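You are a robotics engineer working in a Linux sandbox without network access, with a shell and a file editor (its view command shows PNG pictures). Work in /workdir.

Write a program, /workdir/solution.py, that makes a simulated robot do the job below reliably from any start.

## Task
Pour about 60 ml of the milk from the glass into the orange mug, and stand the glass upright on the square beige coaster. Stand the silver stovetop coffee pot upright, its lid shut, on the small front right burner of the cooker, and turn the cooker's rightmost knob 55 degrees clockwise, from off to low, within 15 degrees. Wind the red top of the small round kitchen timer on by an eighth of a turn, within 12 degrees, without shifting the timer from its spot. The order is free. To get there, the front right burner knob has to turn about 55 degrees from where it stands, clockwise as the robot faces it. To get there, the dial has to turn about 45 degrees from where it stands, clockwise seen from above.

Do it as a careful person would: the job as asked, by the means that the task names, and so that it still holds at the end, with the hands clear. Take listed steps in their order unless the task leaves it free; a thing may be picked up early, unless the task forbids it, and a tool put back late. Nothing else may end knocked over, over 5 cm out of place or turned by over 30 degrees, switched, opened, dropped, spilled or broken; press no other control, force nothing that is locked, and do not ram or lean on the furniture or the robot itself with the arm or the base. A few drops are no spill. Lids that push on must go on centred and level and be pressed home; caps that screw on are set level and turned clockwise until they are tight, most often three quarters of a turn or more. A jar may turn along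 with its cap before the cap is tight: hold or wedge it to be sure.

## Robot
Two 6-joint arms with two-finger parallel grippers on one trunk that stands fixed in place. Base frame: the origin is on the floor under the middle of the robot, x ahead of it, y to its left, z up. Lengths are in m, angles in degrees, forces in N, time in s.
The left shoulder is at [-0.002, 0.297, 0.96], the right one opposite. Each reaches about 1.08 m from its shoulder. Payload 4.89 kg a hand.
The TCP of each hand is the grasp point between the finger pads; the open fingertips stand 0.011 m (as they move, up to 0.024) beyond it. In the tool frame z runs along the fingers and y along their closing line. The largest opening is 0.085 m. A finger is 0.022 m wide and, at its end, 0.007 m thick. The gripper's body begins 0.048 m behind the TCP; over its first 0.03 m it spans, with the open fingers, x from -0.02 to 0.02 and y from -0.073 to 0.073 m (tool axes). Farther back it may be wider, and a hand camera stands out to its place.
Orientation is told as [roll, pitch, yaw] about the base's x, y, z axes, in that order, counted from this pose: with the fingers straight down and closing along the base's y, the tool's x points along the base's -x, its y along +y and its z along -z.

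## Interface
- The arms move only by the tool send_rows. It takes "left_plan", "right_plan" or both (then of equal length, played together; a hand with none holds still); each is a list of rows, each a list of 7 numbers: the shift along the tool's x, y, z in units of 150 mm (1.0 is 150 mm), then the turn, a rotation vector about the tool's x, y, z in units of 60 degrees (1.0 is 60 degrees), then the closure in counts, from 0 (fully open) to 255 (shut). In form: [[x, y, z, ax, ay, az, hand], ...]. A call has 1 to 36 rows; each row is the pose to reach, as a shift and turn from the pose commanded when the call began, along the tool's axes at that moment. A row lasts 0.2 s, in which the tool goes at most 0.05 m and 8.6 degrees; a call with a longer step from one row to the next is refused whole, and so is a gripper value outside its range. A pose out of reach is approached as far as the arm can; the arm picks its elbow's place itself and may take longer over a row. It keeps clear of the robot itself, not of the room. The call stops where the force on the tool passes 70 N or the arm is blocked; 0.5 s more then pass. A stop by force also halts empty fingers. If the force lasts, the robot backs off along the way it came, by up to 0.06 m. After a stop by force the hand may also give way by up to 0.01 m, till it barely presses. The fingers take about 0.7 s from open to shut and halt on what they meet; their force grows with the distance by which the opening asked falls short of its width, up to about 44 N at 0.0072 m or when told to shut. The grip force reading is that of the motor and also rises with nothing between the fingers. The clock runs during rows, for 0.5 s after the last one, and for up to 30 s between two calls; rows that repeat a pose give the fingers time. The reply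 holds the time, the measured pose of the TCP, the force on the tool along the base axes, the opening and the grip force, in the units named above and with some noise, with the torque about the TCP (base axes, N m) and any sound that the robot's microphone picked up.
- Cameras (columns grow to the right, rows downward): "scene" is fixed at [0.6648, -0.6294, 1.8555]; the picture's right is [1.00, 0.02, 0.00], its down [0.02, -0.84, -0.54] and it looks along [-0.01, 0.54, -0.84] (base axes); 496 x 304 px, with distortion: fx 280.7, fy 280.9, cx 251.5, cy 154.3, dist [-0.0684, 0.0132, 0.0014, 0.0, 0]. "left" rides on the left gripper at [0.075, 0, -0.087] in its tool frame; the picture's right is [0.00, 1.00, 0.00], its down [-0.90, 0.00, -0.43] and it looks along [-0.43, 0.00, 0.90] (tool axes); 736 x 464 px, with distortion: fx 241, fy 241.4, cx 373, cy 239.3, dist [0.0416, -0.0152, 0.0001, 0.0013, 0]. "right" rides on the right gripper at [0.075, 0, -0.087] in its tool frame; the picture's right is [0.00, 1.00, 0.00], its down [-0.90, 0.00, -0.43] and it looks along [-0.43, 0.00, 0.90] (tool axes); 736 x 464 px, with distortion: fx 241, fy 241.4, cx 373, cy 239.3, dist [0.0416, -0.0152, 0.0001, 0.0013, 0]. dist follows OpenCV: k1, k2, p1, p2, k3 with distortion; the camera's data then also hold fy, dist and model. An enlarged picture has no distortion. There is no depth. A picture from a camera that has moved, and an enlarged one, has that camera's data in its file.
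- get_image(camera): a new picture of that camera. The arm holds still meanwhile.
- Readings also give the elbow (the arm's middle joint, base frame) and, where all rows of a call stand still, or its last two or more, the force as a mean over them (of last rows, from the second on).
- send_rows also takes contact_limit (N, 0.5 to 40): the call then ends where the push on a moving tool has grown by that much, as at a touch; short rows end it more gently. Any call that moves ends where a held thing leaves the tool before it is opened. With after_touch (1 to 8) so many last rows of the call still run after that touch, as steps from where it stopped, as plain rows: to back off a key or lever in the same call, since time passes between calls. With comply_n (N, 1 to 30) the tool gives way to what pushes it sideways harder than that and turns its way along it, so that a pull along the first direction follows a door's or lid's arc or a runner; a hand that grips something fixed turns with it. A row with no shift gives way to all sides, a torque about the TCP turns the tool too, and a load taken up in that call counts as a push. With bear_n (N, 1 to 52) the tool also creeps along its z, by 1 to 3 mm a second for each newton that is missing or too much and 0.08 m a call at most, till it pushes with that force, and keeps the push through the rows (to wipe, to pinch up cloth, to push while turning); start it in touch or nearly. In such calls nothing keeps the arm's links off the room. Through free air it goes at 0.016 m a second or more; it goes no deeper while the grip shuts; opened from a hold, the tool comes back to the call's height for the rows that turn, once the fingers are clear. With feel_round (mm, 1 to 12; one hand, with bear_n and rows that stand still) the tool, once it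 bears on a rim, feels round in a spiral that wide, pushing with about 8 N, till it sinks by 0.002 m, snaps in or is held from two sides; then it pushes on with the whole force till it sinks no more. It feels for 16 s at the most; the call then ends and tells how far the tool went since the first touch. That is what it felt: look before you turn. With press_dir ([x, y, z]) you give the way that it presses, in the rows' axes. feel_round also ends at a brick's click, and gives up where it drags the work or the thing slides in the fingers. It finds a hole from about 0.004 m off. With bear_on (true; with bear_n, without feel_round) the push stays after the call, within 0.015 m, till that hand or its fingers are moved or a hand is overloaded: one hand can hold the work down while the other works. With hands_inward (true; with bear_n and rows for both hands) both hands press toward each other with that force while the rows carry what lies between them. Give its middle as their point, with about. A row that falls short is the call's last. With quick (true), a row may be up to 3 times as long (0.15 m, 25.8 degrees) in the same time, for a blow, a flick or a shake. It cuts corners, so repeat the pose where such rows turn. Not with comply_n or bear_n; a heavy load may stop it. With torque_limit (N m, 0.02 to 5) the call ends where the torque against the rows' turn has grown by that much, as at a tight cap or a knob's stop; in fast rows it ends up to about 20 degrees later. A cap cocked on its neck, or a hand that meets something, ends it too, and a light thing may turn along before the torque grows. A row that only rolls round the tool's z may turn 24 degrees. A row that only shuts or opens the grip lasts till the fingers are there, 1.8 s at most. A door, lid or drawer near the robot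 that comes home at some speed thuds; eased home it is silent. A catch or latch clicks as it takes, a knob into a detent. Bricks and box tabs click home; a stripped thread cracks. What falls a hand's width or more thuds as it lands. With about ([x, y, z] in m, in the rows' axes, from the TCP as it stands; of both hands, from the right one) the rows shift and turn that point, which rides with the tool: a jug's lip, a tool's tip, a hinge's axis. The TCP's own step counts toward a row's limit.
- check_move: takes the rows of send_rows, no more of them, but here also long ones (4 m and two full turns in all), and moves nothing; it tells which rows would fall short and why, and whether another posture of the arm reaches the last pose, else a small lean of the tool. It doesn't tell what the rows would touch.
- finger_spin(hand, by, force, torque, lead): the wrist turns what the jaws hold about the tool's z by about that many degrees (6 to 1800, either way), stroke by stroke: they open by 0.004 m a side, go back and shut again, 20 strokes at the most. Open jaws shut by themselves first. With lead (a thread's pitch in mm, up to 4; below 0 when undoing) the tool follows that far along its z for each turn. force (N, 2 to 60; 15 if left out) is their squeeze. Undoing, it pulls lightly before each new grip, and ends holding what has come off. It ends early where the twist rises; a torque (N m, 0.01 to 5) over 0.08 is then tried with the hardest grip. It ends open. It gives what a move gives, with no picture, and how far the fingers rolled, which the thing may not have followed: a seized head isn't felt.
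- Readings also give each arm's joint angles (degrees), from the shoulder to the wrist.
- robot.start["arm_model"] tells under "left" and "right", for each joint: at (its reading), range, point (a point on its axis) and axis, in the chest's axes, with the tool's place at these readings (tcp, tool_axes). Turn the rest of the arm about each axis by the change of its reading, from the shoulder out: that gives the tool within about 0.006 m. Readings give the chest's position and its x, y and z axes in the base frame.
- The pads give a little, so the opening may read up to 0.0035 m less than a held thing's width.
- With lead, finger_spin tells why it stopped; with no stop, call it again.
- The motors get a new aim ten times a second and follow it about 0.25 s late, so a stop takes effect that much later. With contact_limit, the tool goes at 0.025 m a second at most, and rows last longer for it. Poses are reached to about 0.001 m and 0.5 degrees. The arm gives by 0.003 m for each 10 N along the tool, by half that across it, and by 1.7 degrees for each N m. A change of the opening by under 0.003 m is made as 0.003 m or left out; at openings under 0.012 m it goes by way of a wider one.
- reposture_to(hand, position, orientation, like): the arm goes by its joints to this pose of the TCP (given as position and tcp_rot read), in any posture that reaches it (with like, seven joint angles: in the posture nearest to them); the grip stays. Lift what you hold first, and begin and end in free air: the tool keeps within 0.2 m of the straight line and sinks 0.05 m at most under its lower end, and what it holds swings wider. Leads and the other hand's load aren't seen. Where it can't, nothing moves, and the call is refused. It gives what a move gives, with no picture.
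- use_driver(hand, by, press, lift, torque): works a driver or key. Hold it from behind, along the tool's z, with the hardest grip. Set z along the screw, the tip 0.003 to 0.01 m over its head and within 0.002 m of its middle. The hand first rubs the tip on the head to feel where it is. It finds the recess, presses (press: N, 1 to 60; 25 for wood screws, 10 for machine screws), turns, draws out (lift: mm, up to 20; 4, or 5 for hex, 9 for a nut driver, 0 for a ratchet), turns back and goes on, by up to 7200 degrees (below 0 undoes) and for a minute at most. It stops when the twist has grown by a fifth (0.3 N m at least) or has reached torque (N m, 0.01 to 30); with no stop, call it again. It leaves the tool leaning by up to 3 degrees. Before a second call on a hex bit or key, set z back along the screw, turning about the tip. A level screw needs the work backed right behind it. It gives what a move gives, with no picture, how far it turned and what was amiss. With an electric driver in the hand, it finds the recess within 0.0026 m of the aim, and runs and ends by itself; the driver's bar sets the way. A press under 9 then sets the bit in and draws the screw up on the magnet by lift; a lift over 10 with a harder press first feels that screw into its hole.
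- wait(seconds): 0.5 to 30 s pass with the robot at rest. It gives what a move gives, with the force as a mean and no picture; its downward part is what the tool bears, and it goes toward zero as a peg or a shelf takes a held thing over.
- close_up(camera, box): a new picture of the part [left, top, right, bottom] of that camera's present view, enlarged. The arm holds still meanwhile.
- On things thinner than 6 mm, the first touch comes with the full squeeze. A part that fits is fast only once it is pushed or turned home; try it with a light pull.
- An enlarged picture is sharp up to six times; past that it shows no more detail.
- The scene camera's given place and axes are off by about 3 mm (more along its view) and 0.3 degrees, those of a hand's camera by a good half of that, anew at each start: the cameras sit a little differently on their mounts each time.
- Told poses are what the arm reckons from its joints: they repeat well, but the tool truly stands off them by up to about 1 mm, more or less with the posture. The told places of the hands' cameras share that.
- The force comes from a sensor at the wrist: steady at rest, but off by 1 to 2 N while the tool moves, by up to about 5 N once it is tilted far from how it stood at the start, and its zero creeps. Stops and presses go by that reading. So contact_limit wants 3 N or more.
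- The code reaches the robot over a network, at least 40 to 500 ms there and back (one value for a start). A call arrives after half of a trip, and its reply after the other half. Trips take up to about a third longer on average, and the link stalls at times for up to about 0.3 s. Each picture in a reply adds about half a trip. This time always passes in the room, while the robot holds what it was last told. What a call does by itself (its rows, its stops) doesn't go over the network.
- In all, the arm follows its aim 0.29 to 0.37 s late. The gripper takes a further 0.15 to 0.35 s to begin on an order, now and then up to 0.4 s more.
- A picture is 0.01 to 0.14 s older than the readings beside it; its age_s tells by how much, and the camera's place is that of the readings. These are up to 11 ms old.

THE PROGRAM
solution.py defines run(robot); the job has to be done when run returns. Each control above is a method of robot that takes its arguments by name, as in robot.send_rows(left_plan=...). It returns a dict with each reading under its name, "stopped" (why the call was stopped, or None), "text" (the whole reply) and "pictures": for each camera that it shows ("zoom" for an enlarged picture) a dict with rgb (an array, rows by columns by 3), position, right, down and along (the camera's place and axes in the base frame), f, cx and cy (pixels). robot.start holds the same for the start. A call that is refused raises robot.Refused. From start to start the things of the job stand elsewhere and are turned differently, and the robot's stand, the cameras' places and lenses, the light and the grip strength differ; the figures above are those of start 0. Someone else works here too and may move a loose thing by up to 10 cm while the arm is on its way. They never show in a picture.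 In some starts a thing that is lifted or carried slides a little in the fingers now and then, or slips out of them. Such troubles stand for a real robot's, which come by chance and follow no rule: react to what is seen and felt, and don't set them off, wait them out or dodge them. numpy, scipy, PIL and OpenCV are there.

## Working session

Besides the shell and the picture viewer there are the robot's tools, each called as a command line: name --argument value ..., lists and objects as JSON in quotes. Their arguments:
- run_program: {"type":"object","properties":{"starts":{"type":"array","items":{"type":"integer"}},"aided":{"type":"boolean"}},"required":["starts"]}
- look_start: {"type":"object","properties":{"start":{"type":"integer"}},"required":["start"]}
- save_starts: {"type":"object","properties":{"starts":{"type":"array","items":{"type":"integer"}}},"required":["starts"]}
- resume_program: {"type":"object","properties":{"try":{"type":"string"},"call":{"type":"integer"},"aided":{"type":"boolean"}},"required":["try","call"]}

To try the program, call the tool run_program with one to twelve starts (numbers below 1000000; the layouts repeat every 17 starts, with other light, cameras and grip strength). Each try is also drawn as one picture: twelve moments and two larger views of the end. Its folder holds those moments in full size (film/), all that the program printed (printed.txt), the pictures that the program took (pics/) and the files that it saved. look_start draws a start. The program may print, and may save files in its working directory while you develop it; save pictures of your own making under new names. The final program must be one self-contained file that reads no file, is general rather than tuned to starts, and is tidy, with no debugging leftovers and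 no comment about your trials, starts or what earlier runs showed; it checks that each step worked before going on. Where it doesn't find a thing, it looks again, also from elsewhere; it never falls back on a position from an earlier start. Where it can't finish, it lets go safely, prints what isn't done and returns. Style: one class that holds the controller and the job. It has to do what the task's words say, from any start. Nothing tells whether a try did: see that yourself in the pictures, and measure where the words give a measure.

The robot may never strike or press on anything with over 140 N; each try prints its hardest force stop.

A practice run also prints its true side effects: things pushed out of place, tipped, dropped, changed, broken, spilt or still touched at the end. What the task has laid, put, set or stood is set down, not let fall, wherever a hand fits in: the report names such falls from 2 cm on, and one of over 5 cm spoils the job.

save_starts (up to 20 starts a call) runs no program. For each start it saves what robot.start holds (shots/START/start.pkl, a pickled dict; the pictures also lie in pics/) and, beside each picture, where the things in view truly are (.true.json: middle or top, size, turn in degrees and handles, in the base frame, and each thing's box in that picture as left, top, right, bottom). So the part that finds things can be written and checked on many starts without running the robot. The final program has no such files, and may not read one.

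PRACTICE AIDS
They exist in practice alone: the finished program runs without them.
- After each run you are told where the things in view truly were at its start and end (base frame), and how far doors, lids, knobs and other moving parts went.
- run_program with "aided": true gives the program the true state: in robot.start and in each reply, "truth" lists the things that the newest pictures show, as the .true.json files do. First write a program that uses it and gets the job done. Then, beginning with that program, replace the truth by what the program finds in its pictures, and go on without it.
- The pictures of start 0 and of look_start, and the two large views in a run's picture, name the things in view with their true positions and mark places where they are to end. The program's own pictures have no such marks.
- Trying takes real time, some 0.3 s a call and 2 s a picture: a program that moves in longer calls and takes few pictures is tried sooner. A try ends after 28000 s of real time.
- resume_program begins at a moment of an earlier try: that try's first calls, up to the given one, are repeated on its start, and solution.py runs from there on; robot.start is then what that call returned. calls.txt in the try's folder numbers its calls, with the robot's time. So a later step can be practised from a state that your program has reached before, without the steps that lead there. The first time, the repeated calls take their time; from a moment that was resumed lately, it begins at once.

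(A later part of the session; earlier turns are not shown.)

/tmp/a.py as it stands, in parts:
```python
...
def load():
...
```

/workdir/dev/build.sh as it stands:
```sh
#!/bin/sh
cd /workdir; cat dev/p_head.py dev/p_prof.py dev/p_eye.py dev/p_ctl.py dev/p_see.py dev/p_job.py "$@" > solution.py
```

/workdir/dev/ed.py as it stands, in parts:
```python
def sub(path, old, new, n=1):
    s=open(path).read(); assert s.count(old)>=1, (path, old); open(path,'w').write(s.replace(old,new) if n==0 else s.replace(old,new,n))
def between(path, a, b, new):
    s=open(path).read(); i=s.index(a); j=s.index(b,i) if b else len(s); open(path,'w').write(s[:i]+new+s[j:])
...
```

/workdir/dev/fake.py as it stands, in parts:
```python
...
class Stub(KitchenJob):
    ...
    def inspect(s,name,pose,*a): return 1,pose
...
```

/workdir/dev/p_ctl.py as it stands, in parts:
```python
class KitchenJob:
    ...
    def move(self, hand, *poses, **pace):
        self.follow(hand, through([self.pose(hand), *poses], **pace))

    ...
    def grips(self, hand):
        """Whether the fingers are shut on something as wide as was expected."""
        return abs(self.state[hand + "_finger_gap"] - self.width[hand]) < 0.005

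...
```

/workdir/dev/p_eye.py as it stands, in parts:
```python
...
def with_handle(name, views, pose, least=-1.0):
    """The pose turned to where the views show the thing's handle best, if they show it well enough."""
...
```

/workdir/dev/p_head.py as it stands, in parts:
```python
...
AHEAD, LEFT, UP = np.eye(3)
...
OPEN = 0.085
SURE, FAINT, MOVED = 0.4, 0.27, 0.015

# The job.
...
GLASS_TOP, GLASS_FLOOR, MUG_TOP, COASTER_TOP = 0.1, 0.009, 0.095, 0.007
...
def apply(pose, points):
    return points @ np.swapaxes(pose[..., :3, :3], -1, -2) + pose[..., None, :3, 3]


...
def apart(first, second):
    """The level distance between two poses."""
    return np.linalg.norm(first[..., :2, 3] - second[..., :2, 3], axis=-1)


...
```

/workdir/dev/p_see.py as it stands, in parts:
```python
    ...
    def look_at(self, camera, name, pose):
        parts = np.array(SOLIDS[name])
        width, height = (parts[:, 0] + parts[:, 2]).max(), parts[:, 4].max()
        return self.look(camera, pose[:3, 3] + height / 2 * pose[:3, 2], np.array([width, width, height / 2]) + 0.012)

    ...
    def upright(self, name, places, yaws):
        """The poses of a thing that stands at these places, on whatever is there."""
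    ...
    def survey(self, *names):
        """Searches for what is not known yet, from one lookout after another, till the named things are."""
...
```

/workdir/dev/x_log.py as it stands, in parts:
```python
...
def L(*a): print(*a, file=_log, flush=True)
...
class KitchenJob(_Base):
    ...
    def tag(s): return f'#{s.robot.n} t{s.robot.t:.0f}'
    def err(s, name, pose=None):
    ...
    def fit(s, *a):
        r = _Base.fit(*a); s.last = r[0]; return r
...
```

```bash
cd /workdir/dev; cat p_see.py
```

```text
    # ---------------------------------------------------------------- seeing

    def calibrate(self):
        """Notes each camera's lens and mount; the fingers in its picture tell how far off a hand's camera sits."""
        for camera in CAMERAS:
            view, error = prepare(self.robot.start["pictures"][camera], np.zeros(3)), np.zeros(3)
            mount = frame(view["eye"], view["axes"].T)
            if camera in HANDS:
                edges = strokes(apply(self.pose(camera), np.r_[HAND_EDGES, HAND_EDGES * [1, -1, 1]]), 8)
                found, match = best_of(lambda errors, slack: edge_match(
                    view, *(points - (errors @ view["axes"])[:, None] for points in edges), slack),
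                    error, [0.0075] * 3, [0.0015] * 3, 0.0002)
                error = found if match > 0.4 else error
                mount = np.linalg.inv(self.pose(camera)) @ mount
            self.cameras[camera] = (mount, view["lens"], view["shades"].shape[1::-1], error)

    def look(self, camera, middle, reach):
        """An enlarged view of a box in space; None if the camera does not show it."""
        mount, lens, size, error = self.cameras[camera]
        place = self.pose(camera) @ mount if camera in HANDS else mount
        corners = middle + reach * np.array([[x, y, z] for x in (-1, 1) for y in (-1, 1) for z in (-1, 1)])
        pixels = project({"eye": place[:3, 3], "axes": place[:3, :3].T, "lens": lens}, corners)
        box = np.clip(np.r_[pixels.min(0), pixels.max(0)], 0, size * 2).astype(int)
        if (box[2:] - box[:2]).min() < 20 or ((corners - place[:3, 3]) @ place[:3, 2]).max() < 0.05:
            return None
        return prepare(self.robot.close_up(camera=camera, box=box.tolist())["pictures"]["zoom"], error)

    def look_at(self, camera, name, pose):
        parts = np.array(SOLIDS[name])
        width, height = (parts[:, 0] + parts[:, 2]).max(), parts[:, 4].max()
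        return self.look(camera, pose[:3, 3] + height / 2 * pose[:3, 2], np.array([width, width, height / 2]) + 0.012)

    def overview(self):
        """The worktop as each camera shows it."""
        middle, reach = np.r_[self.burner[:2] + WORKTOP_MIDDLE, COUNTER + 0.05], np.r_[WORKTOP_REACH, 0.05]
        views = {camera: self.look(camera, middle, reach) for camera in CAMERAS}
        return {camera: view for camera, view in views.items() if view}

    def find_cooker(self):
        """Finds the front right burner by the pattern of all four."""
        views = [prepare(self.robot.get_image(camera=hand)["pictures"][hand], self.cameras[hand][3]) for hand in HANDS]
        views.append(prepare(self.robot.start["pictures"]["scene"], np.zeros(3)))
        found, match = best_of(lambda places, slack: sum(
            share * likeness(view, "cooker", frame(places), slack) for share, view in zip((0.5, 0.3, 0.2), views)),
            [0.6, 0.3, BURNER_TOP], [0.3, 0.4, 0], [0.008] * 3)
        if match > 0.15:
            self.burner = found

    @staticmethod
    def fit(name, view, pose, reach, coloured=True):
        """How well the view shows a thing that stands near a pose, and where."""
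        def poses(values):
            return frame(values[..., :3], spin(UP, values[..., 3]))

        values, match = best_of(lambda values, slack: likeness(view, name, poses(values), slack, coloured),
                                np.r_[pose[:3, 3], azimuth_of(pose[:3, 0])], [reach, reach, 0, 12 * (name == "coaster")],
                                [0.002] * 3 + [3])
        return match, poses(values)

    def inspect(self, name, pose, views):
        """Looks closely at a likely place of a thing, with one camera after another: how well it is seen, and where."""
        best, found, close = 0.0, pose, []
        for camera in sorted(views, key=lambda key: (key == "scene", -likeness(views[key], name, pose[None], 0.006)[0])):
            view = self.look_at(camera, name, pose) if best < SURE else None
            if view:
                close.append(view)
                best, found = max((best, found), self.fit(name, view, pose, 0.012), key=lambda sight: sight[0])
        return best, with_handle(name, [*views.values(), *close], found)

    def upright(self, name, places, yaws):
        """The poses of a thing that stands at these places, on whatever is there."""
        heights = np.full(places.shape[:-1], COUNTER)
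        for low, high in FURNITURE[1:3] + self.burner * [1, 1, 0]:
            heights = np.where(((places > low[:2]) & (places < high[:2])).all(-1), high[2], heights)
        if name == "glass" and "coaster" in self.things:
            heights += COASTER_TOP * (np.linalg.norm(places - self.things["coaster"][:2, 3], axis=-1) < 0.045)
        return frame(np.concatenate([places, heights[..., None]], -1), spin(UP, yaws))

    def find(self, name, views, middle, reach):
        """Searches a part of the worktop for a thing. A known thing keeps its place unless it is seen better at another."""
        known = self.things.get(name)
        others = self.solids([other for other in self.standing() if other != name and {other, name} != {"glass", "coaster"}])

        def score(values, slack):
            poses = self.upright(name, values[:, :2], values[:, 2])
            free = self.from_solids(poses[:, None, :3, 3] + 0.003 * UP, 0, others) > 0.5 * SOLIDS[name][0][2]
            free &= (name == "pot") | (values[:, 1] < self.burner[1] - COOKER_SIDE)
            return free * np.mean([likeness(view, name, poses, slack) for view in views.values()], 0)

        reach = np.r_[reach, 45 if name == "coaster" else 0]
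        places, matches = peaks(score, np.r_[middle, 0], reach, np.array([0.006, 0.006, 15]), 3)
        poses = self.upright(name, places[:, :2], places[:, 2])
        if known is None or apart(poses[0], known) > MOVED:
            sights = [self.inspect(name, pose, views) for pose in poses[matches > max(0.7 * matches[0], 0.05)]]
            match, pose = max(sights, key=lambda sight: sight[0], default=(0, None))
            if match > SURE and (known is None or match > self.inspect(name, known, views)[0]):
                self.things[name] = pose

    def survey(self, *names):
        """Searches for what is not known yet, from one lookout after another, till the named things are."""
        for shift in LOOKOUTS:
            if self.burner is not None and all(name in self.things for name in names):
                break
            for hand in HANDS[::1 if shift[1] > 0 else -1]:
                self.move(hand, shifted(self.rest_pose(hand, False), shift))
            if self.burner is None:
                self.find_cooker()
            if self.burner is not None:
                views = self.overview()
                for name in SOLIDS:
                    if name not in self.things:
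                        self.find(name, views, self.burner[:2] + WORKTOP_MIDDLE, WORKTOP_REACH)
        if self.burner is None:
            raise RuntimeError("the cooker was not found")
        for hand in HANDS:
            self.rest(hand)

    def watch(self):
        """Looks the worktop over, and returns whether anything has been moved."""
        before, views = dict(self.things), self.overview()
        for name in self.standing():
            self.find(name, views, before[name][:2, 3], [0.126, 0.126])
        return any(apart(before[name], self.things[name]) > MOVED for name in before)

    def review(self):
        """Measures each thing anew near its last place, and searches the whole worktop for those that are not there."""
        self.watch()
        names, views = self.standing(), self.overview()
        for name in names:
            match, self.things[name] = self.inspect(name, self.things[name], views)
            if match < FAINT:
                del self.things[name]
        self.survey(*names)

    def spot(self, hand, name):
        """Measures a thing from close by with the hand's own camera. Returns that view, or None if it is not there."""
        view = self.look_at(hand, name, self.things[name])
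        match, pose = self.fit(name, view, self.things[name], 0.016, False) if view else (0, None)
        if match < FAINT:
            return None
        self.things[name] = with_handle(name, [view], pose, 0.3)
        if name == "glass":
            self.note_milk(view, pose)
        return view

    def check_load(self, hand):
        """Makes sure that the load is still held, and returns whether it has slid in the fingers."""
        name, grip = self.held[hand]
        if not self.grips(hand):
            raise RuntimeError(f"the {name} has slipped out of the fingers")
        if name != "glass":
            return False
        view = self.look_at(hand, name, self.pose(hand) @ grip)

        def grips(values):
            return frame(np.zeros(3), spin(LEFT, values[..., 3])) @ grip @ frame(values[..., :3])

        def score(values, slack):
            return likeness(view, name, self.pose(hand) @ grips(values), slack, False)

        near, match = best_of(score, np.zeros(4), [0.003, 0.001, 0.002, 1], [0.001, 0.001, 0.001, 1])
        far, better = best_of(score, [0, near[1], -0.012, 0], [0.008, 0, 0.016, 12], [0.002, 0.002, 0.002, 2])
        slid = better > max(match + 0.04, FAINT)
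        if slid:
            self.held[hand] = (name, grips(far))
        self.note_milk(view, self.pose(hand) @ grips(far if slid else near))
        return slid

    def note_milk(self, view, pose):
        """Reads the milk's level, unless the glass is tilted or the camera looks into it too steeply."""
        milk, match = milk_seen(view, pose)
        if match > 0.15 and pose[2, 2] > 0.998 and unit(view["eye"] - pose[:3, 3] - 0.05 * UP)[2] < 0.87:
            self.milk.append(milk)

    def read_knob(self, hand, knob):
        """Notes the knob's angle, clockwise from off, and returns where the middle of its bar is."""
        view = self.look(hand, knob, np.full(3, 0.03))
        values, match = best_of(
            lambda values, slack: likeness(view, "knob", frame(values[:, :3], spin(AHEAD, values[:, 3]) @ KNOB_AXES), slack),
            np.r_[knob, 70], [0.006, 0.016, 0.012, 85], [0.002, 0.002, 0.002, 5])
        if match < FAINT:
            raise RuntimeError("the knob was not recognised")
        self.knob_at = values[3]
        return values[:3]
```

```bash
cd /workdir/dev; cat p_job.py; cat x_log.py
```

```text
    # -------------------------------------------------------------- handling

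    def need(self, *names):
        self.survey(*names)
        for name in names:
            if name not in self.things:
                raise RuntimeError(f"the {name} was not found")

    def expect(self, hand, name):
        """Measures a thing from close by; it has to be about where the plan had it."""
        planned = self.things[name]
        view = self.spot(hand, name)
        if view is None or apart(planned, self.things[name]) > MOVED:
            raise RuntimeError(f"the {name} is not where it was")
        return view

    def grip(self, hand, name, pose, width):
        """Creeps to the pose and shuts the fingers on a thing."""
        if self.feel(hand, pose):
            raise RuntimeError(f"the fingers met something on their way to the {name}")
        if name == "glass":
            self.expect(hand, name)
        self.width[hand] = width
        self.set_gap(hand, 0.0)
        if not self.grips(hand):
            raise RuntimeError(f"the fingers missed the {name}")

    def let_go(self, hand, back):
        """Opens the fingers and draws them back."""
        self.set_gap(hand, min(self.state[hand + "_finger_gap"] + 0.024, OPEN))
        if hand in self.held:
            name, grip = self.held.pop(hand)
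            pose = self.pose(hand) @ grip
            self.things[name] = self.upright(name, pose[:2, 3], azimuth_of(pose[:3, 0]))
        self.move(hand, backed(self.pose(hand), back), step=0.03, eased=True)

    def target(self, name):
        return self.burner if name == "pot" else self.things["coaster"][:3, 3] + COASTER_TOP * UP

    def delivered(self, name):
        known = name in self.standing() and (name == "pot" or "coaster" in self.things)
        return known and apart(self.things[name], frame(self.target(name))) < 0.014

    def plan_carry(self, name):
        """The hand, the grasp and its width with which a thing can be taken to where it belongs, and whether it can pour.

        A grasp that cannot pour will do only if there is no other, and to move the glass to the coaster for a new one.
        """
        pouring = name == "glass" and self.milk_owed() > 0
        for must_pour in (True, False) if pouring and not self.delivered(name) else (pouring,):
            for height, out, pitch, width in GRASPS[name]:
                for hand in HANDS[::1 if name == "pot" else -1]:
                    with suppress(RuntimeError):
                        grasp = self.plan_grasp(hand, name, height, out, pitch)
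                        grip, start = np.linalg.inv(grasp), shifted(self.things[name] @ grasp, 0.02 * UP)
                        self.plan_set_down(hand, (name, grip), self.target(name), start)
                        if must_pour:
                            self.plan_pour(hand, grip, 48, 74, start)
                        return hand, grasp, width, must_pour
        raise RuntimeError(f"there is no room to handle the {name}")

    def take(self, name, hand, grasp, width):
        """Grips a thing, looking again and again on the way."""
        self.rest(hand, sideways=grasp[2, 2] > -0.9)
        self.gap[hand] = OPEN
        self.travel(hand, backed(self.things[name] @ grasp, 0.12))
        if self.watch():
            raise RuntimeError("something has been moved")
        self.expect(hand, name)
        self.move(hand, *(backed(self.things[name] @ grasp, by) for by in (0.11, 0.07)), step=0.025)
        self.expect(hand, name)
        self.move(hand, backed(self.things[name] @ grasp, 0.06))
        self.grip(hand, name, self.things[name] @ grasp, width)
        self.held[hand] = (name, np.linalg.inv(self.pose(hand)) @ self.things[name])

    def lift(self, hand):
        self.move(hand, shifted(self.pose(hand), 0.02 * UP), step=0.02, eased=True)
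        self.check_load(hand)

    def lower(self, hand, pose):
        """Lowers the load till it touches, and lets go. A touch that comes too early has to be felt thrice."""
        for _ in range(3):
            self.feel(hand, shifted(pose, -0.012 * UP))
            if self.pose(hand)[2, 3] < pose[2, 3] + 0.004:
                break
        self.let_go(hand, 0.12)

    def deliver(self, hand):
        """Stands the load where it belongs."""
        name = self.held[hand][0]
        for _ in range(4):
            pose = self.plan_set_down(hand, self.held[hand], self.target(name), self.pose(hand))
            self.travel(hand, shifted(pose, 0.025 * UP))
            if not any([self.check_load(hand), self.watch()]):
                self.lower(hand, pose)
                self.expect(hand, name)
                return
        raise RuntimeError(f"the {name} could not be set down")

    def put_aside(self, hand):
        """Stands the load on a free spot near where it was taken from, or failing that right below the hand."""
        name, grip = self.held[hand]
        places = self.things[name][:2, 3] + np.mgrid[-0.2:0.21:0.04, -0.2:0.21:0.04].reshape(2, -1).T
        spots = self.upright(name, places, np.zeros(len(places)))
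        level = (abs(places - self.burner[:2] - WORKTOP_MIDDLE + [0, 0.14]) < WORKTOP_REACH - [0.04, 0.2]).all(1)
        free = self.from_solids(spots[:, None, :3, 3], SOLIDS[name][0][2], self.solids(self.standing())) > 0.005
        spots = spots[free & (level | (apart(spots, self.things[name]) < 0.01))]
        for spot in spots[np.argsort(apart(spots, self.things[name]))][:20]:
            with suppress(RuntimeError):
                pose = self.plan_set_down(hand, (name, grip), spot[:3, 3], self.pose(hand))
                self.travel(hand, shifted(pose, 0.025 * UP))
                break
        else:
            load = self.pose(hand) @ grip
            pose = self.upright(name, load[:2, 3], azimuth_of(load[:3, 0])) @ np.linalg.inv(grip)
        self.lower(hand, pose)

    def recover(self):
        """Frees the hands, takes them to their lookouts and looks at everything anew."""
        self.least_room = min(ROOM_BY_ROUND)
        for hand in HANDS:
            if hand in self.held and self.grips(hand) and self.sideways(hand):
                self.put_aside(hand)
            elif hand in self.held or self.clearance(hand, self.pose(hand)[None], self.sideways(hand))[0] < 0.025:
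                self.let_go(hand, 0.08)
            self.rest(hand)
        self.review()

    # ---------------------------------------------------------------- the job

    def swing_pot(self):
        """Turns the pot where it stands, so that its handle is out of the way. The handle alone would not hold it level."""
        for carrier, hand in product(HANDS, HANDS):
            with suppress(RuntimeError):
                grasp, turn = self.plan_swing(hand, carrier)
                break
        else:
            raise RuntimeError("there is no room to handle the pot")
        self.take("pot", hand, grasp, HANDLE_WIDTH)
        turns = np.linspace(0, turn, int(abs(turn) / 5) + 2)
        self.follow(hand, turned(self.pose(hand), self.things["pot"][:3, 3], UP, turns))
        self.let_go(hand, 0.12)
        self.rest(hand)
        self.review()

    def place_pot(self):
        self.need("pot")
        try:
            hand, grasp, width, _ = self.plan_carry("pot")
        except RuntimeError:
            self.swing_pot()
            self.need("pot")
            hand, grasp, width, _ = self.plan_carry("pot")
        self.take("pot", hand, grasp, width)
        self.lift(hand)
        self.deliver(hand)

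    def milk_owed(self):
        """The millilitres that are still to go into the mug; none once it is about enough."""
        if self.milk_at_first is None:
            return POUR_ML
        owed = POUR_ML - (self.milk_at_first - np.median(self.milk)) if self.milk else 0
        return owed if owed > 9 else 0

    def pour(self, hand):
        """Tips the glass over the mug just so far and so long that what is owed runs out, unless something has moved."""
        if not self.milk:
            raise RuntimeError("the milk's level was not seen")
        milk, grip = np.median(self.milk), self.held[hand][1]
        onset, end = tilt_that_keeps(milk), tilt_that_keeps(milk - self.milk_owed() - 2.1 * np.sqrt(self.milk_owed()))
        option = self.plan_pour(hand, grip, onset, end, self.pose(hand))

        def poses(*tilts):
            return self.pour_poses(grip, *option, np.hstack(tilts), onset)[0]

        self.travel(hand, poses(0)[0])
        if any([self.check_load(hand), self.watch()]):
            return
        self.spot(hand, "mug")
        ready = onset - 10
        tipping = ready * (1 - np.cos(np.linspace(0, np.pi, 16))) / 2
        self.move(hand, poses(0)[0], eased=True)
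        self.follow(hand, poses(tipping))
        if any([self.check_load(hand), self.watch()]):
            return
        if self.milk_at_first is None:
            self.milk_at_first = milk
        self.milk = []
        self.follow(hand, poses(np.linspace(ready, end, 13), [end] * 8, np.linspace(end, ready, 7)[1:], [ready] * 3))
        self.follow(hand, poses(tipping[::-1], [0] * 6))
        self.check_load(hand)

    def serve_milk(self):
        self.need("glass", "mug", "coaster")
        hand, grasp, width, can_pour = self.plan_carry("glass")
        self.take("glass", hand, grasp, width)
        self.lift(hand)
        for _ in range(5):
            if can_pour and self.milk_owed():
                self.pour(hand)
        self.deliver(hand)

    def turn_knob(self):
        hand, knob = "left", self.burner + KNOB_FROM_BURNER
        pitch = self.plan_knob(hand, knob)
        self.rest(hand, True)
        self.gap[hand] = KNOB_GAP
        self.travel(hand, backed(self.knob_pose(knob, pitch, self.knob_at), 0.06))
        knob = self.read_knob(hand, knob)
        for _ in range(3):
            if abs(self.knob_at - KNOB_TURN) > 7:
                grasp = self.knob_pose(knob, pitch, self.knob_at)
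                self.move(hand, backed(grasp, 0.035))
                self.grip(hand, "knob", grasp, KNOB_WIDTH)
                self.follow(hand, self.knob_pose(knob, pitch, np.r_[np.linspace(self.knob_at, KNOB_TURN + 1, 14)]))
                self.let_go(hand, 0.06)
                self.read_knob(hand, knob)

    def sight_timer(self, hand, yaw):
        """Looks at the timer's side from above and a little aside."""
        pose = backed(self.dial_pose(yaw), 0.08)
        self.travel(hand, shifted(pose, 0.06 * pose[:3, 0]))
        return timer_side(self.expect(hand, "timer"), self.things["timer"])

    def twist_dial(self, hand, yaw, turn):
        """Turns the timer's top clockwise, pressing down so that its base stays put."""
        yaw = self.plan_dial(hand, yaw, turn)
        self.travel(hand, backed(self.dial_pose(yaw), 0.08))
        self.expect(hand, "timer")
        self.move(hand, backed(self.dial_pose(yaw), 0.04))
        self.grip(hand, "timer", self.dial_pose(yaw), DIAL_WIDTH)
        self.follow(hand, np.array([self.pose(hand)] * 5), bear_n=15)
        turns = np.r_[0, np.linspace(0, -turn, 12), -turn]
        self.follow(hand, turned(self.pose(hand), self.pose(hand)[:3, 3], UP, turns), bear_n=15)
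        self.wound += turn
        self.let_go(hand, 0.08)

    def wind_timer(self):
        self.need("timer")
        hand = "left" if self.things["timer"][1, 3] > -0.05 else "right"
        for by in (0, -95, 95, 170):
            yaw = self.plan_dial(hand, self.bearing(hand, self.things["timer"][:3, 3]) + by, 0)
            before, wound = self.sight_timer(hand, yaw), self.wound
            if before[1] is not None:
                break
        for _ in range(3):
            if abs(self.wound - TIMER_TURN) > 6:
                self.twist_dial(hand, yaw, TIMER_TURN + 2 - self.wound)
                self.wound = wound + timer_wound(before, self.sight_timer(hand, yaw), self.wound - wound)

    def left_to_do(self):
        """What is not done yet, each with the step that does it."""
        checks = [("the coffee pot is not on its burner", self.place_pot, self.delivered("pot")),
                  ("the milk is not poured", self.serve_milk, not self.milk_owed()),
                  ("the glass is not on the coaster", self.serve_milk, self.delivered("glass")),
                  ("the knob is not at low", self.turn_knob, abs(self.knob_at - KNOB_TURN) < 10),
                  ("the timer is not wound", self.wind_timer, abs(self.wound - TIMER_TURN) < 8)]
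        return {what: step for what, step, done in checks if not done}

    def attempt(self, step):
        """Does a step, takes the hands away and looks at the result; after a trouble, gets ready for another go."""
        try:
            step()
            for hand in HANDS:
                self.gap[hand] = OPEN
                self.rest(hand)
            self.watch()
        except (RuntimeError, self.robot.Refused) as trouble:
            print(f"Trouble: {trouble}.")
            self.recover()

    def work(self):
        """Goes through the steps in rounds, asking for less room in each. Knob and timer wait for the others."""
        self.calibrate()
        self.survey(*SOLIDS)
        for number, room in enumerate(ROOM_BY_ROUND):
            for step in (self.place_pot, self.serve_milk, self.turn_knob, self.wind_timer):
                steps = list(self.left_to_do().values())
                patient = step in (self.turn_knob, self.wind_timer) and number < len(ROOM_BY_ROUND) - 2
                if step in (steps[:1] if patient else steps):
                    self.least_room = room
                    self.attempt(step)


def run(robot):
    job = KitchenJob(robot)
    try:
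        job.work()
    except (RuntimeError, robot.Refused) as trouble:
        print(f"Giving up: {trouble}.")
    undone = job.left_to_do()
    print(f"Not done: {'; '.join(undone)}." if undone else "The job is done.")


# DEV logging wrapper
import time as _time, sys
_KEYS = (('glass', 'milk glass', 0), ('mug', 'mug', 0.0195), ('pot', 'stovetop coffee pot', 0.019), ('timer', 'kitchen timer', 0), ('coaster', 'coaster', 0), ('shaker', 'salt shaker', 0))
_log = open('log.txt', 'w')
def L(*a): print(*a, file=_log, flush=True)
class _Robot:
    def __init__(s, r):
        s.r, s.start, s.Refused, s.T, s.n, s.t = r, r.start, r.Refused, {}, 0, 0; s.note(r.start)
    def note(s, d):
        for t in d.get('truth', []): s.T[t['name']] = t
        s.t = d.get('t', s.t)
    def __getattr__(s, k):
        def call(**a):
            d = getattr(s.r, k)(**a); s.n += 1; s.note(d)
            extra = [l for l in d['text'].split('\n') if l.startswith(('heard', 'stopped'))]
            if extra: L(f'   #{s.n} t{s.t}', [e[:90].replace(': the force on the tool changed by as much as was asked; the commanded pose now', '')[:60] for e in extra])
            return d
        return call
_Base = KitchenJob
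class KitchenJob(_Base):
    def __init__(s, robot): super().__init__(_Robot(robot)); s.last = 0
    def tag(s): return f'#{s.robot.n} t{s.robot.t:.0f}'
    def err(s, name, pose=None):
        pose = s.things.get(name) if pose is None else pose
        if pose is None: return 'none'
        out = f'{np.round(pose[:3, 3], 3)} yaw {azimuth_of(pose[:3, 0]):.0f}'
        for n, k, off in _KEYS:
            if n == name and k in s.robot.T:
                t = s.robot.T[k]; p = np.array(t['centre']) - off * heading(t['yaw']); p[2] = t['foot_top_z'][0]
                p[:2] -= (0.05 * pose[:2, 2] if n == 'glass' else 0)
                out += f' err {np.round((pose[:3, 3] - p) * 1000, 1)}' + (f" dyaw {(azimuth_of(pose[:3, 0]) - t['yaw'] + 180) % 360 - 180:.0f}" if off else '') + (f" TILT {t['tilt']}" if t['tilt'] else '')
        return out
    def fit(s, *a):
        r = _Base.fit(*a); s.last = r[0]; return r
    def find_cooker(s):
        super().find_cooker(); t = s.robot.T.get('front right burner')
        L(s.tag(), 'cooker', s.burner, t and np.round((s.burner - t['top']) * 1000, 1))
    def inspect(s, name, pose, views):
        r = super().inspect(name, pose, views); L(s.tag(), 'inspect', name, round(r[0], 2), s.err(name, r[1])); return r
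    def spot(s, hand, name):
        r = super().spot(hand, name); L(s.tag(), 'spot', name, r is not None, round(s.last, 2), s.err(name), np.round(s.milk[-1:], 1) if name == 'glass' else ''); return r
    def watch(s):
        t = _time.process_time(); r = super().watch(); L(s.tag(), 'watch', r, f'{_time.process_time() - t:.1f}s'); return r
    def check_load(s, hand):
        r = super().check_load(hand); n, g = s.held[hand]; c = s.pose(hand) @ g
        L(s.tag(), 'load', n, 'slid' if r else '', s.state[hand + '_finger_gap'], s.err(n, c), f'tilt {np.degrees(np.arccos(min(c[2, 2], 1))):.0f}', np.round(s.milk[-1:], 1) if n == 'glass' else ''); return r
    def take(s, name, hand, grasp, width):
        L(s.tag(), 'take', name, hand, width); super().take(name, hand, grasp, width)
    def plan_swing(s, *a):
        r = super().plan_swing(*a); L(s.tag(), 'swing', a, r[1]); return r
    def plan_pour(s, hand, grip, onset, end, start):
        o = super().plan_pour(hand, grip, onset, end, start)
        s.pour_note = f'az {o[0]:.0f} gamma {o[1] - o[0]:.0f} lift {s.pour_poses(grip, *o, np.zeros(1), onset)[1] * 1000:.0f} onset {onset:.1f} end {end:.1f}'
        L(s.tag(), 'plan pour', s.pour_note); return o
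    def follow(s, hand, poses, **o):
        tipping = len(poses) in (16, 22) and hand in s.held and s.held[hand][0] == 'glass' and sys._getframe(1).f_code.co_name == 'pour'
        if tipping and len(poses) == 16: s.weigh(hand); s.w = [s.weigh(hand), s.weigh(hand)]
        r = super().follow(hand, poses, **o)
        if tipping and len(poses) == 22: s.w += [s.weigh(hand), s.weigh(hand)]
        return r
    def pour(s, hand):
        before, s.w = np.median(s.milk), []; super().pour(hand)
        print('pour', s.pour_note, f'milk {before:.1f} ->', np.round(s.milk, 1), 'N', np.round(s.w, 2))
    def read_knob(s, hand, knob):
        r = super().read_knob(hand, knob); t = s.robot.T.get('front right burner knob')
        L(s.tag(), 'knob', s.knob_at, t and (t['now'], np.round((r - t['centre'] + [0.013, 0, 0]) * 1000, 1))); return r
    def sight_timer(s, hand, yaw):
        r = super().sight_timer(hand, yaw); L(s.tag(), 'timer yaw', yaw, 'mark', r[1], s.robot.T.get('dial', {}).get('now')); return r
    def attempt(s, step):
        L(s.tag(), '==', step.__name__); super().attempt(step)
    def recover(s):
        L(s.tag(), 'RECOVER'); super().recover()
    def work(s):
        try: super().work()
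        finally: print(f'poured {(s.milk_at_first or 0) - np.median(s.milk or [0]):.1f} of {s.milk_at_first or 0:.0f} knob {s.knob_at:.0f} wound {s.wound:.0f} t {s.robot.t:.0f}')
```

```bash
cd /workdir; cat dev/ed.py; cat dev/stats.py; cat dev/fake.py; cat /tmp/h.py; ls; ls shots | head -50; ls tries 2>/dev/null | tail -30
```

```text
def sub(path, old, new, n=1):
    s=open(path).read(); assert s.count(old)>=1, (path, old); open(path,'w').write(s.replace(old,new) if n==0 else s.replace(old,new,n))
def between(path, a, b, new):
    s=open(path).read(); i=s.index(a); j=s.index(b,i) if b else len(s); open(path,'w').write(s[:i]+new+s[j:])
H,P,E,C,S,J=[f'/workdir/dev/p_{n}.py' for n in ('head','prof','eye','ctl','see','job')]
X='/workdir/dev/x_log.py'; F='/workdir/dev/fake.py'
import sys,glob,re,collections,numpy as np
D=collections.defaultdict(list)
for f in [f for a in sys.argv[1:] for f in sorted(glob.glob(f'/workdir/runs/{a}*/log.txt'))]:
    run=f.split('/')[-2]
    for l in open(f):
        m=re.match(r'#(\d+) t\d+ (inspect|spot) (\w+) (?:True |False )?([\d.]+) .*?err \[([^\]]*)\](?: dyaw (\S+))?',l)
        if m:
            e=np.hypot(*[float(x) for x in m[5].split()][:2]); D[m[2],m[3],'true' if e<20 else 'FALSE'].append((float(m[4]),e,abs(float(m[6] or 0)),run,m[1]))
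        if 'slid' in l or 'TILT' in l or 'watch True' in l or 'RECOVER' in l or 'False' in l and 'spot' in l: print(run,l.strip()[:130])
for k in sorted(D):
    v=sorted(D[k]); s=[x[0] for x in v]; w=max(v,key=lambda x:x[1]); y=max(v,key=lambda x:x[2])
    print(*k,len(v),'scores',s[:3],'med',np.median(s),s[-3:],f'err med {np.median([x[1] for x in v]):.1f} max {w[1]:.1f} ({w[3]} #{w[4]})',f'dyaw {y[2]:.0f} ({y[3]} #{y[4]})' if y[2] else '')
"""Kinematic stand-in for the robot: exercises planning and job logic, vision stubbed by the saved truth."""
import pickle, json, time, sys, types, io, contextlib
exec(open('/workdir/solution.py').read().split('\n# DEV')[0])
np.set_printoptions(precision=3,suppress=True,linewidth=200)
def truth_things(T):
    out={}
    for n,k,off in (('glass','milk glass',0),('mug','mug',0.0195),('pot','stovetop coffee pot',0.019),('timer','kitchen timer',0),('coaster','coaster',0),('shaker','salt shaker',0)):
        if k in T:
            p=np.array(T[k]['centre'])-off*heading(T[k]['yaw']); p[2]=T[k]['foot_top_z'][0]
            out[n]=frame(p,spin(UP,T[k]['yaw']))
    return out
def layout(s):
    d=pickle.load(open(f'/workdir/shots/{s}/start.pkl','rb')); T={}
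    for c in ['scene','left','right']:
        for t in json.load(open(f'/workdir/shots/{s}/pics/000_{c}.true.json'))['things']: T.setdefault(t['name'],t)
    th=truth_things(T)
    return d,th,np.array(T['front right burner']['top'])
class Fake:
    class Refused(Exception): pass
    def __init__(s,start):
        s.start=start; s.st={k:v for k,v in start.items() if k!='pictures'}; s.st['stopped']=None; s.t=0; s.log=[]
    def put(s,h,P,side):
        s.st[h+'_position']=P[:3,3].copy(); s.st[h+'_tcp_rot']=Rotation.from_matrix(P[:3,:3]@FINGERS_DOWN).as_euler('xyz',degrees=True)
        s.st[h+'_joint angles']=[0,0,0,0,0,-90 if side else 90,0]
    def send_rows(s,left_plan=None,right_plan=None,contact_limit=None,bear_n=None):
        h='left' if left_plan else 'right'; R=np.array(left_plan or right_plan); j=s.job
        assert len(R)<=36
        P=j.pose(h)@frame(R[:,:3]*0.15,Rotation.from_rotvec(np.radians(R[:,3:6]*60)).as_matrix())
        Q=np.r_[j.pose(h)[None],P]; D=np.linalg.inv(Q[:-1])@Q[1:]
        if np.linalg.norm(D[:,:3,3],axis=1).max()>0.05 or np.degrees(Rotation.from_matrix(D[:,:3,:3]).magnitude()).max()>8.6: raise ValueError('long row')
        slack=j.arm(h,P,j.sideways(h))[1].min()
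        if slack<-1: s.log.append(f'slack {slack:.0f}')
        s.t+=0.2*len(R)+0.7; s.put(h,P[-1],j.sideways(h)); gap=OPEN*(1-R[-1,6]/255)
        for n,p in [*j.real.items(),('knob',frame(j.burner+KNOB_FROM_BURNER))] if j.burner is not None else []:
            if R[-1,6]>250: gap=j.width[h]
        if h in j.held: j.real[j.held[h][0]]=P[-1]@j.held[h][1]
        s.st[h+'_finger_gap']=gap; s.st=dict(s.st); return s.st
    def wait(s,seconds): s.t+=seconds; s.st['left_mean force']=s.st['right_mean force']=[0,0,0]; return s.st
    def reposture_to(s,hand,position,orientation,like):
        s.t+=4; s.put(hand,frame(position,Rotation.from_euler('xyz',orientation,degrees=True).as_matrix()@FINGERS_DOWN),like[5]<0); return s.st
class Stub(KitchenJob):
    def calibrate(s): pass
    def find_cooker(s): s.burner=s.B
    def overview(s): return {}
    def find(s,name,*a):
        if name in s.real: s.things[name]=s.upright(name,s.real[name][:2,3],azimuth_of(s.real[name][:3,0]))
    def inspect(s,name,pose,*a): return 1,pose
    def spot(s,hand,name):
        if name=='glass': s.milk.append(130 if s.milk_at_first is None else 70)
        return 1
    def check_load(s,hand):
        if s.held[hand][0]=='glass': s.spot(hand,'glass')
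        return False
    def read_knob(s,hand,knob): s.knob_at=55 if hasattr(s,'kk') else 0; s.kk=1; return knob
    def choose(s,hand,sw,entries,rooms,costs,what,*a,**k):
        i=super().choose(hand,sw,entries,rooms,costs,what,*a,**k); s.notes[what]=f'{hand[0]}{rooms[i]*1000:.0f}'; return i
    def plan_pour(s,hand,grip,onset,end,start=None):
        o=super().plan_pour(hand,grip,onset,end,start); s.notes['gamma']=f'{o[1]-o[0]:.0f} lift {s.pour_poses(grip,*o,np.array([0.]),onset)[1]*1000:.0f}'; return o
    def travel(s,hand,goal):
        r=s.route(hand,s.pose(hand),goal,s.sideways(hand))[0]; s.notes['way']=min(s.notes.get('way',99),round(r*1000)); super().travel(hand,goal)
    def take(s,name,hand,grasp,width): s.notes[name]=s.notes.get(name,'')+f'{hand[0]}{width*1000:.1f}/'; super().take(name,hand,grasp,width)
    def plan_swing(s,*a): r=super().plan_swing(*a); s.notes['swing']=round(r[1]); return r
import warnings; warnings.simplefilter('ignore')
timer_side=lambda *a:(0,1); timer_wound=lambda *a:a[2]
def go(s,change=None):
    d,th,B=layout(s); r=Fake(d); j=Stub(r); r.job=j; j.state=r.st; j.real=th; j.B=B; j.notes={}
    if change: change(j)
    t=time.time(); out=io.StringIO()
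    with contextlib.redirect_stdout(out):
        try: j.work()
        except RuntimeError as e: print('GIVE UP',e)
    return j,out.getvalue().split('\n')[:-1],r,time.time()-t
if __name__=='__main__':
    for s in map(int,sys.argv[1:] or range(17)):
        j,out,r,t=go(s); print(s,list(j.left_to_do()),f'sim {r.t:.0f} cpu {t:.0f}',' '.join(f"{k.replace('the ','').replace(' ','_')}:{v}" for k,v in j.notes.items()),r.log,[o[9:] for o in out],flush=True)
import sys, json, glob, pickle
src=''.join(open(f'/workdir/dev/p_{n}.py').read() for n in ('head','prof','eye','ctl','see','job'))
exec(src)
from PIL import Image
np.set_printoptions(precision=3,suppress=True,linewidth=200)
def pic(path):
    d=json.load(open(path.replace('.png','.json'))); d['rgb']=np.array(Image.open(path).convert('RGB')); d['position']=np.array(d['position']); return d
def undist(p):
    lens=np.array([[p['f'],0,p['cx']],[0,p.get('fy',p['f']),p['cy']],[0,0,1]])
    return cv2.undistort(p['rgb'],lens,np.array(p['dist'],float)) if 'dist' in p else p['rgb'].copy()
def draw(img,view,a,b,col=(0,255,0),k=1):
    for p,q in zip(project(view,a).reshape(-1,2),project(view,b).reshape(-1,2)):
        cv2.line(img,tuple(((p+.5)*k*16-8).astype(int)),tuple(((q+.5)*k*16-8).astype(int)),col,1,cv2.LINE_AA,4)
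sys.path.insert(0,'/workdir/dev'); from zooms import zoom_files
import functools
@functools.cache
def start_truth(s):
    T={}
    for c in ['scene','left','right']:
        for t in json.load(open(f'/workdir/shots/{s%17}/pics/000_{c}.true.json'))['things']: T.setdefault(t['name'],t)
    out={}
    for n,k,off in (('glass','milk glass',0),('mug','mug',0.0195),('pot','stovetop coffee pot',0.019),('timer','kitchen timer',0),('coaster','coaster',0)):
        p=np.array(T[k]['centre'])-off*heading(T[k]['yaw']); p[2]=T[k]['foot_top_z'][0]; out[n]=frame(p,spin(UP,T[k]['yaw']))
    return out
_d=pickle.load(open('/workdir/shots/0/start.pkl','rb')); _p=_d['pictures']['left']
MOUNT=np.linalg.inv(frame(_d['left_position'],Rotation.from_euler('xyz',_d['left_tcp_rot'],degrees=True).as_matrix()@FINGERS_DOWN))@frame(_p['position'],np.array([_p['right'],_p['down'],_p['along']]).T)
def tool_of(p): return frame(p['position'],np.array([p['right'],p['down'],p['along']]).T)@np.linalg.inv(MOUNT)
@functools.cache
def cal(run,cam):
    if cam=='scene': return np.zeros(3)
    p=pic(f'/workdir/runs/{run}/pics/000_{cam}.png'); view=prepare(p,np.zeros(3))
    edges=strokes(apply(tool_of(p),np.r_[HAND_EDGES,HAND_EDGES*[1,-1,1]]),8)
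    f,m=best_of(lambda e,sl: edge_match(view,*(q-(e@view['axes'])[:,None] for q in edges),sl),np.zeros(3),[0.0075]*3,[0.0015]*3,0.0002)
    return f if m>0.4 else np.zeros(3)
def zview(run,call,cam):
    p=pic(zoom_files(run)[call]); v=prepare(p,cal(run,cam)); v['rgb']=p['rgb'].copy(); v['tool']=tool_of(p); return v
def show(imgs,cols,scale=1):
    H=max(i.shape[0] for i in imgs); W=max(i.shape[1] for i in imgs)
    imgs=[np.pad(i,((0,H-i.shape[0]),(0,W-i.shape[1]),(0,0))) for i in imgs]; imgs+=[imgs[0]*0]*(-len(imgs)%cols)
    m=np.vstack([np.hstack(imgs[i:i+cols]) for i in range(0,len(imgs),cols)]); Image.fromarray(cv2.resize(m,None,fx=scale,fy=scale,interpolation=cv2.INTER_AREA)).save('/tmp/m.png')
dev
pics
runs
shots
solution.py
start0
0
1
10
11
12
13
14
15
16
2
3
4
5
6
7
8
9
```

```bash
cd /workdir; cat > /tmp/e1.py <<'EOF'
exec(open('/workdir/dev/ed.py').read())
sub(H,'SURE, FAINT, MOVED = 0.4, 0.27, 0.015\n','''
# How well a model has to match a picture: to find a thing, and to confirm it. A shift by more than MOVED is a move.
SURE = {"timer": 0.45, "mug": 0.45, "pot": 0.45, "glass": 0.38, "coaster": 0.45, "shaker": 0.33}
FAINT, MOVED = 0.27, 0.015
''')
between(S,'    def inspect(','    def upright(','''    def inspect(self, name, pose, views):
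        """Looks closely at a likely place of a thing: how well each camera sees it, and where the best placed one does."""
        close = [view for view in (self.look_at(camera, name, pose) for camera in views) if view]
        if not close:
            return np.zeros(1), pose
        matches, poses = map(np.array, zip(*(self.fit(name, view, pose, 0.012) for view in close)))
        rays = np.array([view["eye"] for view in close]) - pose[:3, 3]
        trust = matches * (matches >= 0.7 * matches.max()) * rays[:, 2] / (rays ** 2).sum(1)
        return matches, with_handle(name, close, poses[trust.argmax()])

''')
between(S,'        if known is None or apart(poses[0], known) > MOVED:','    def survey(','''        if known is not None and apart(poses[0], known) < MOVED:
            return
        sights = [self.inspect(name, pose, views) for pose in poses[matches > max(0.7 * matches[0], 0.05)]]
        sights = [sight for sight in sights if sight[0].max() > SURE[name]]
        if sights and known is not None:
            sights.append(self.inspect(name, known, views))
        if sights:
            pose = max(sights, key=lambda sight: sight[0].sum())[1]
            if known is None or apart(pose, known) > MOVED:
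                self.things[name] = pose

''')
sub(S,'''            match, self.things[name] = self.inspect(name, self.things[name], views)
            if match < FAINT:''','''            matches, self.things[name] = self.inspect(name, self.things[name], views)
            if matches.max() < FAINT:''')
sub(S,'''        slid = better > max(match + 0.04, FAINT)
''','''        ends = apply(np.array([grip, grips(far)]), np.array([0 * UP, GLASS_TOP * UP]))
        slid = better > max(match + 0.04, FAINT) and np.linalg.norm(ends[1] - ends[0], axis=1).max() > 0.005
''')
sub(S,'[0.006, 0.016, 0.012, 85]','[0.006, 0.016, 0.002, 85]')
sub(X,"L(s.tag(), 'inspect', name, round(r[0], 2), s.err(name, r[1]))","L(s.tag(), 'inspect', name, round(r[0].max(), 2), s.err(name, r[1]), np.round(r[0], 2))")
sub(F,"def inspect(s,name,pose,*a): return 1,pose","def inspect(s,name,pose,*a): return np.ones(1),pose")
EOF
python3 /tmp/e1.py && dev/build.sh dev/x_log.py && python3 dev/fake.py 0 3
python3 - <<'EOF'
import json,pickle
for s in range(17):
    T={}
    for c in ['scene','left','right']:
        for t in json.load(open(f'/workdir/shots/{s}/pics/000_{c}.true.json'))['things']: T.setdefault(t['name'],t)
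    b=T['front right burner']; k=T.get('front right burner knob')
    print(s,b['top'],b.get('yaw'),k and k['centre'],T['mug']['foot_top_z'],T['milk glass']['foot_top_z'],T['coaster'].get('size'))
EOF
```

```text
0 [] sim 154 cpu 2 way:23 take_pot:l27 set_down_pot:l42 pot:l81.0/ take_glass:r14 set_down_glass:r21 pour:r33 gamma:-80 lift 13 glass:r63.5/ turn_knob:l29 wind_timer:r34 [] []
3 [] sim 151 cpu 2 take_pot:l31 turn_pot:l49 swing:54 pot:l16.0/l81.0/ way:19 set_down_pot:l42 take_glass:r14 set_down_glass:r19 pour:r37 gamma:50 lift 13 glass:r63.5/ turn_knob:l29 wind_timer:r46 [] []
0 [0.645, 0.28, 0.928] -90.0 [1.005, 0.16, 1.05] [0.91, 1.005] [0.91, 1.01] [0.095, 0.095, 0.007]
1 [0.595, 0.33, 0.928] -90.0 [0.955, 0.21, 1.05] [0.91, 1.005] [0.91, 1.01] [0.095, 0.095, 0.007]
2 [0.595, 0.28, 0.928] -90.0 [0.955, 0.16, 1.05] [0.91, 1.005] [0.91, 1.01] [0.095, 0.095, 0.007]
3 [0.545, 0.33, 0.928] -90.0 [0.905, 0.21, 1.05] [0.91, 1.005] [0.91, 1.01] [0.095, 0.095, 0.007]
4 [0.645, 0.33, 0.928] -90.0 [1.005, 0.21, 1.05] [0.91, 1.005] [0.91, 1.01] [0.095, 0.095, 0.007]
5 [0.595, 0.23, 0.928] -90.0 [0.955, 0.11, 1.05] [0.91, 1.005] [0.91, 1.01] [0.095, 0.095, 0.007]
6 [0.645, 0.28, 0.928] -90.0 [1.005, 0.16, 1.05] [0.91, 1.005] [0.91, 1.01] [0.095, 0.095, 0.007]
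7 [0.645, 0.33, 0.928] -90.0 [1.005, 0.21, 1.05] [0.91, 1.005] [0.91, 1.01] [0.095, 0.095, 0.007]
8 [0.595, 0.33, 0.928] -90.0 [0.955, 0.21, 1.05] [0.91, 1.005] [0.91, 1.01] [0.095, 0.095, 0.007]
9 [0.645, 0.33, 0.928] -90.0 [1.005, 0.21, 1.05] [0.91, 1.005] [0.91, 1.01] [0.095, 0.095, 0.007]
10 [0.545, 0.33, 0.928] -90.0 [0.905, 0.21, 1.05] [0.91, 1.005] [0.91, 1.01] [0.095, 0.095, 0.007]
11 [0.645, 0.28, 0.928] -90.0 [1.005, 0.16, 1.05] [0.91, 1.005] [0.91, 1.01] [0.095, 0.095, 0.007]
12 [0.595, 0.33, 0.928] -90.0 [0.955, 0.21, 1.05] [0.91, 1.005] [0.91, 1.01] [0.095, 0.095, 0.007]
13 [0.645, 0.28, 0.928] -90.0 [1.005, 0.16, 1.05] [0.91, 1.005] [0.91, 1.01] [0.095, 0.095, 0.007]
14 [0.595, 0.28, 0.928] -90.0 [0.955, 0.16, 1.05] [0.91, 1.005] [0.91, 1.01] [0.095, 0.095, 0.007]
15 [0.595, 0.33, 0.928] -90.0 [0.955, 0.21, 1.05] [0.91, 1.005] [0.91, 1.01] [0.095, 0.095, 0.007]
16 [0.645, 0.28, 0.928] -90.0 [1.005, 0.16, 1.05] [0.91, 1.005] [0.91, 1.01] [0.095, 0.095, 0.007]
```

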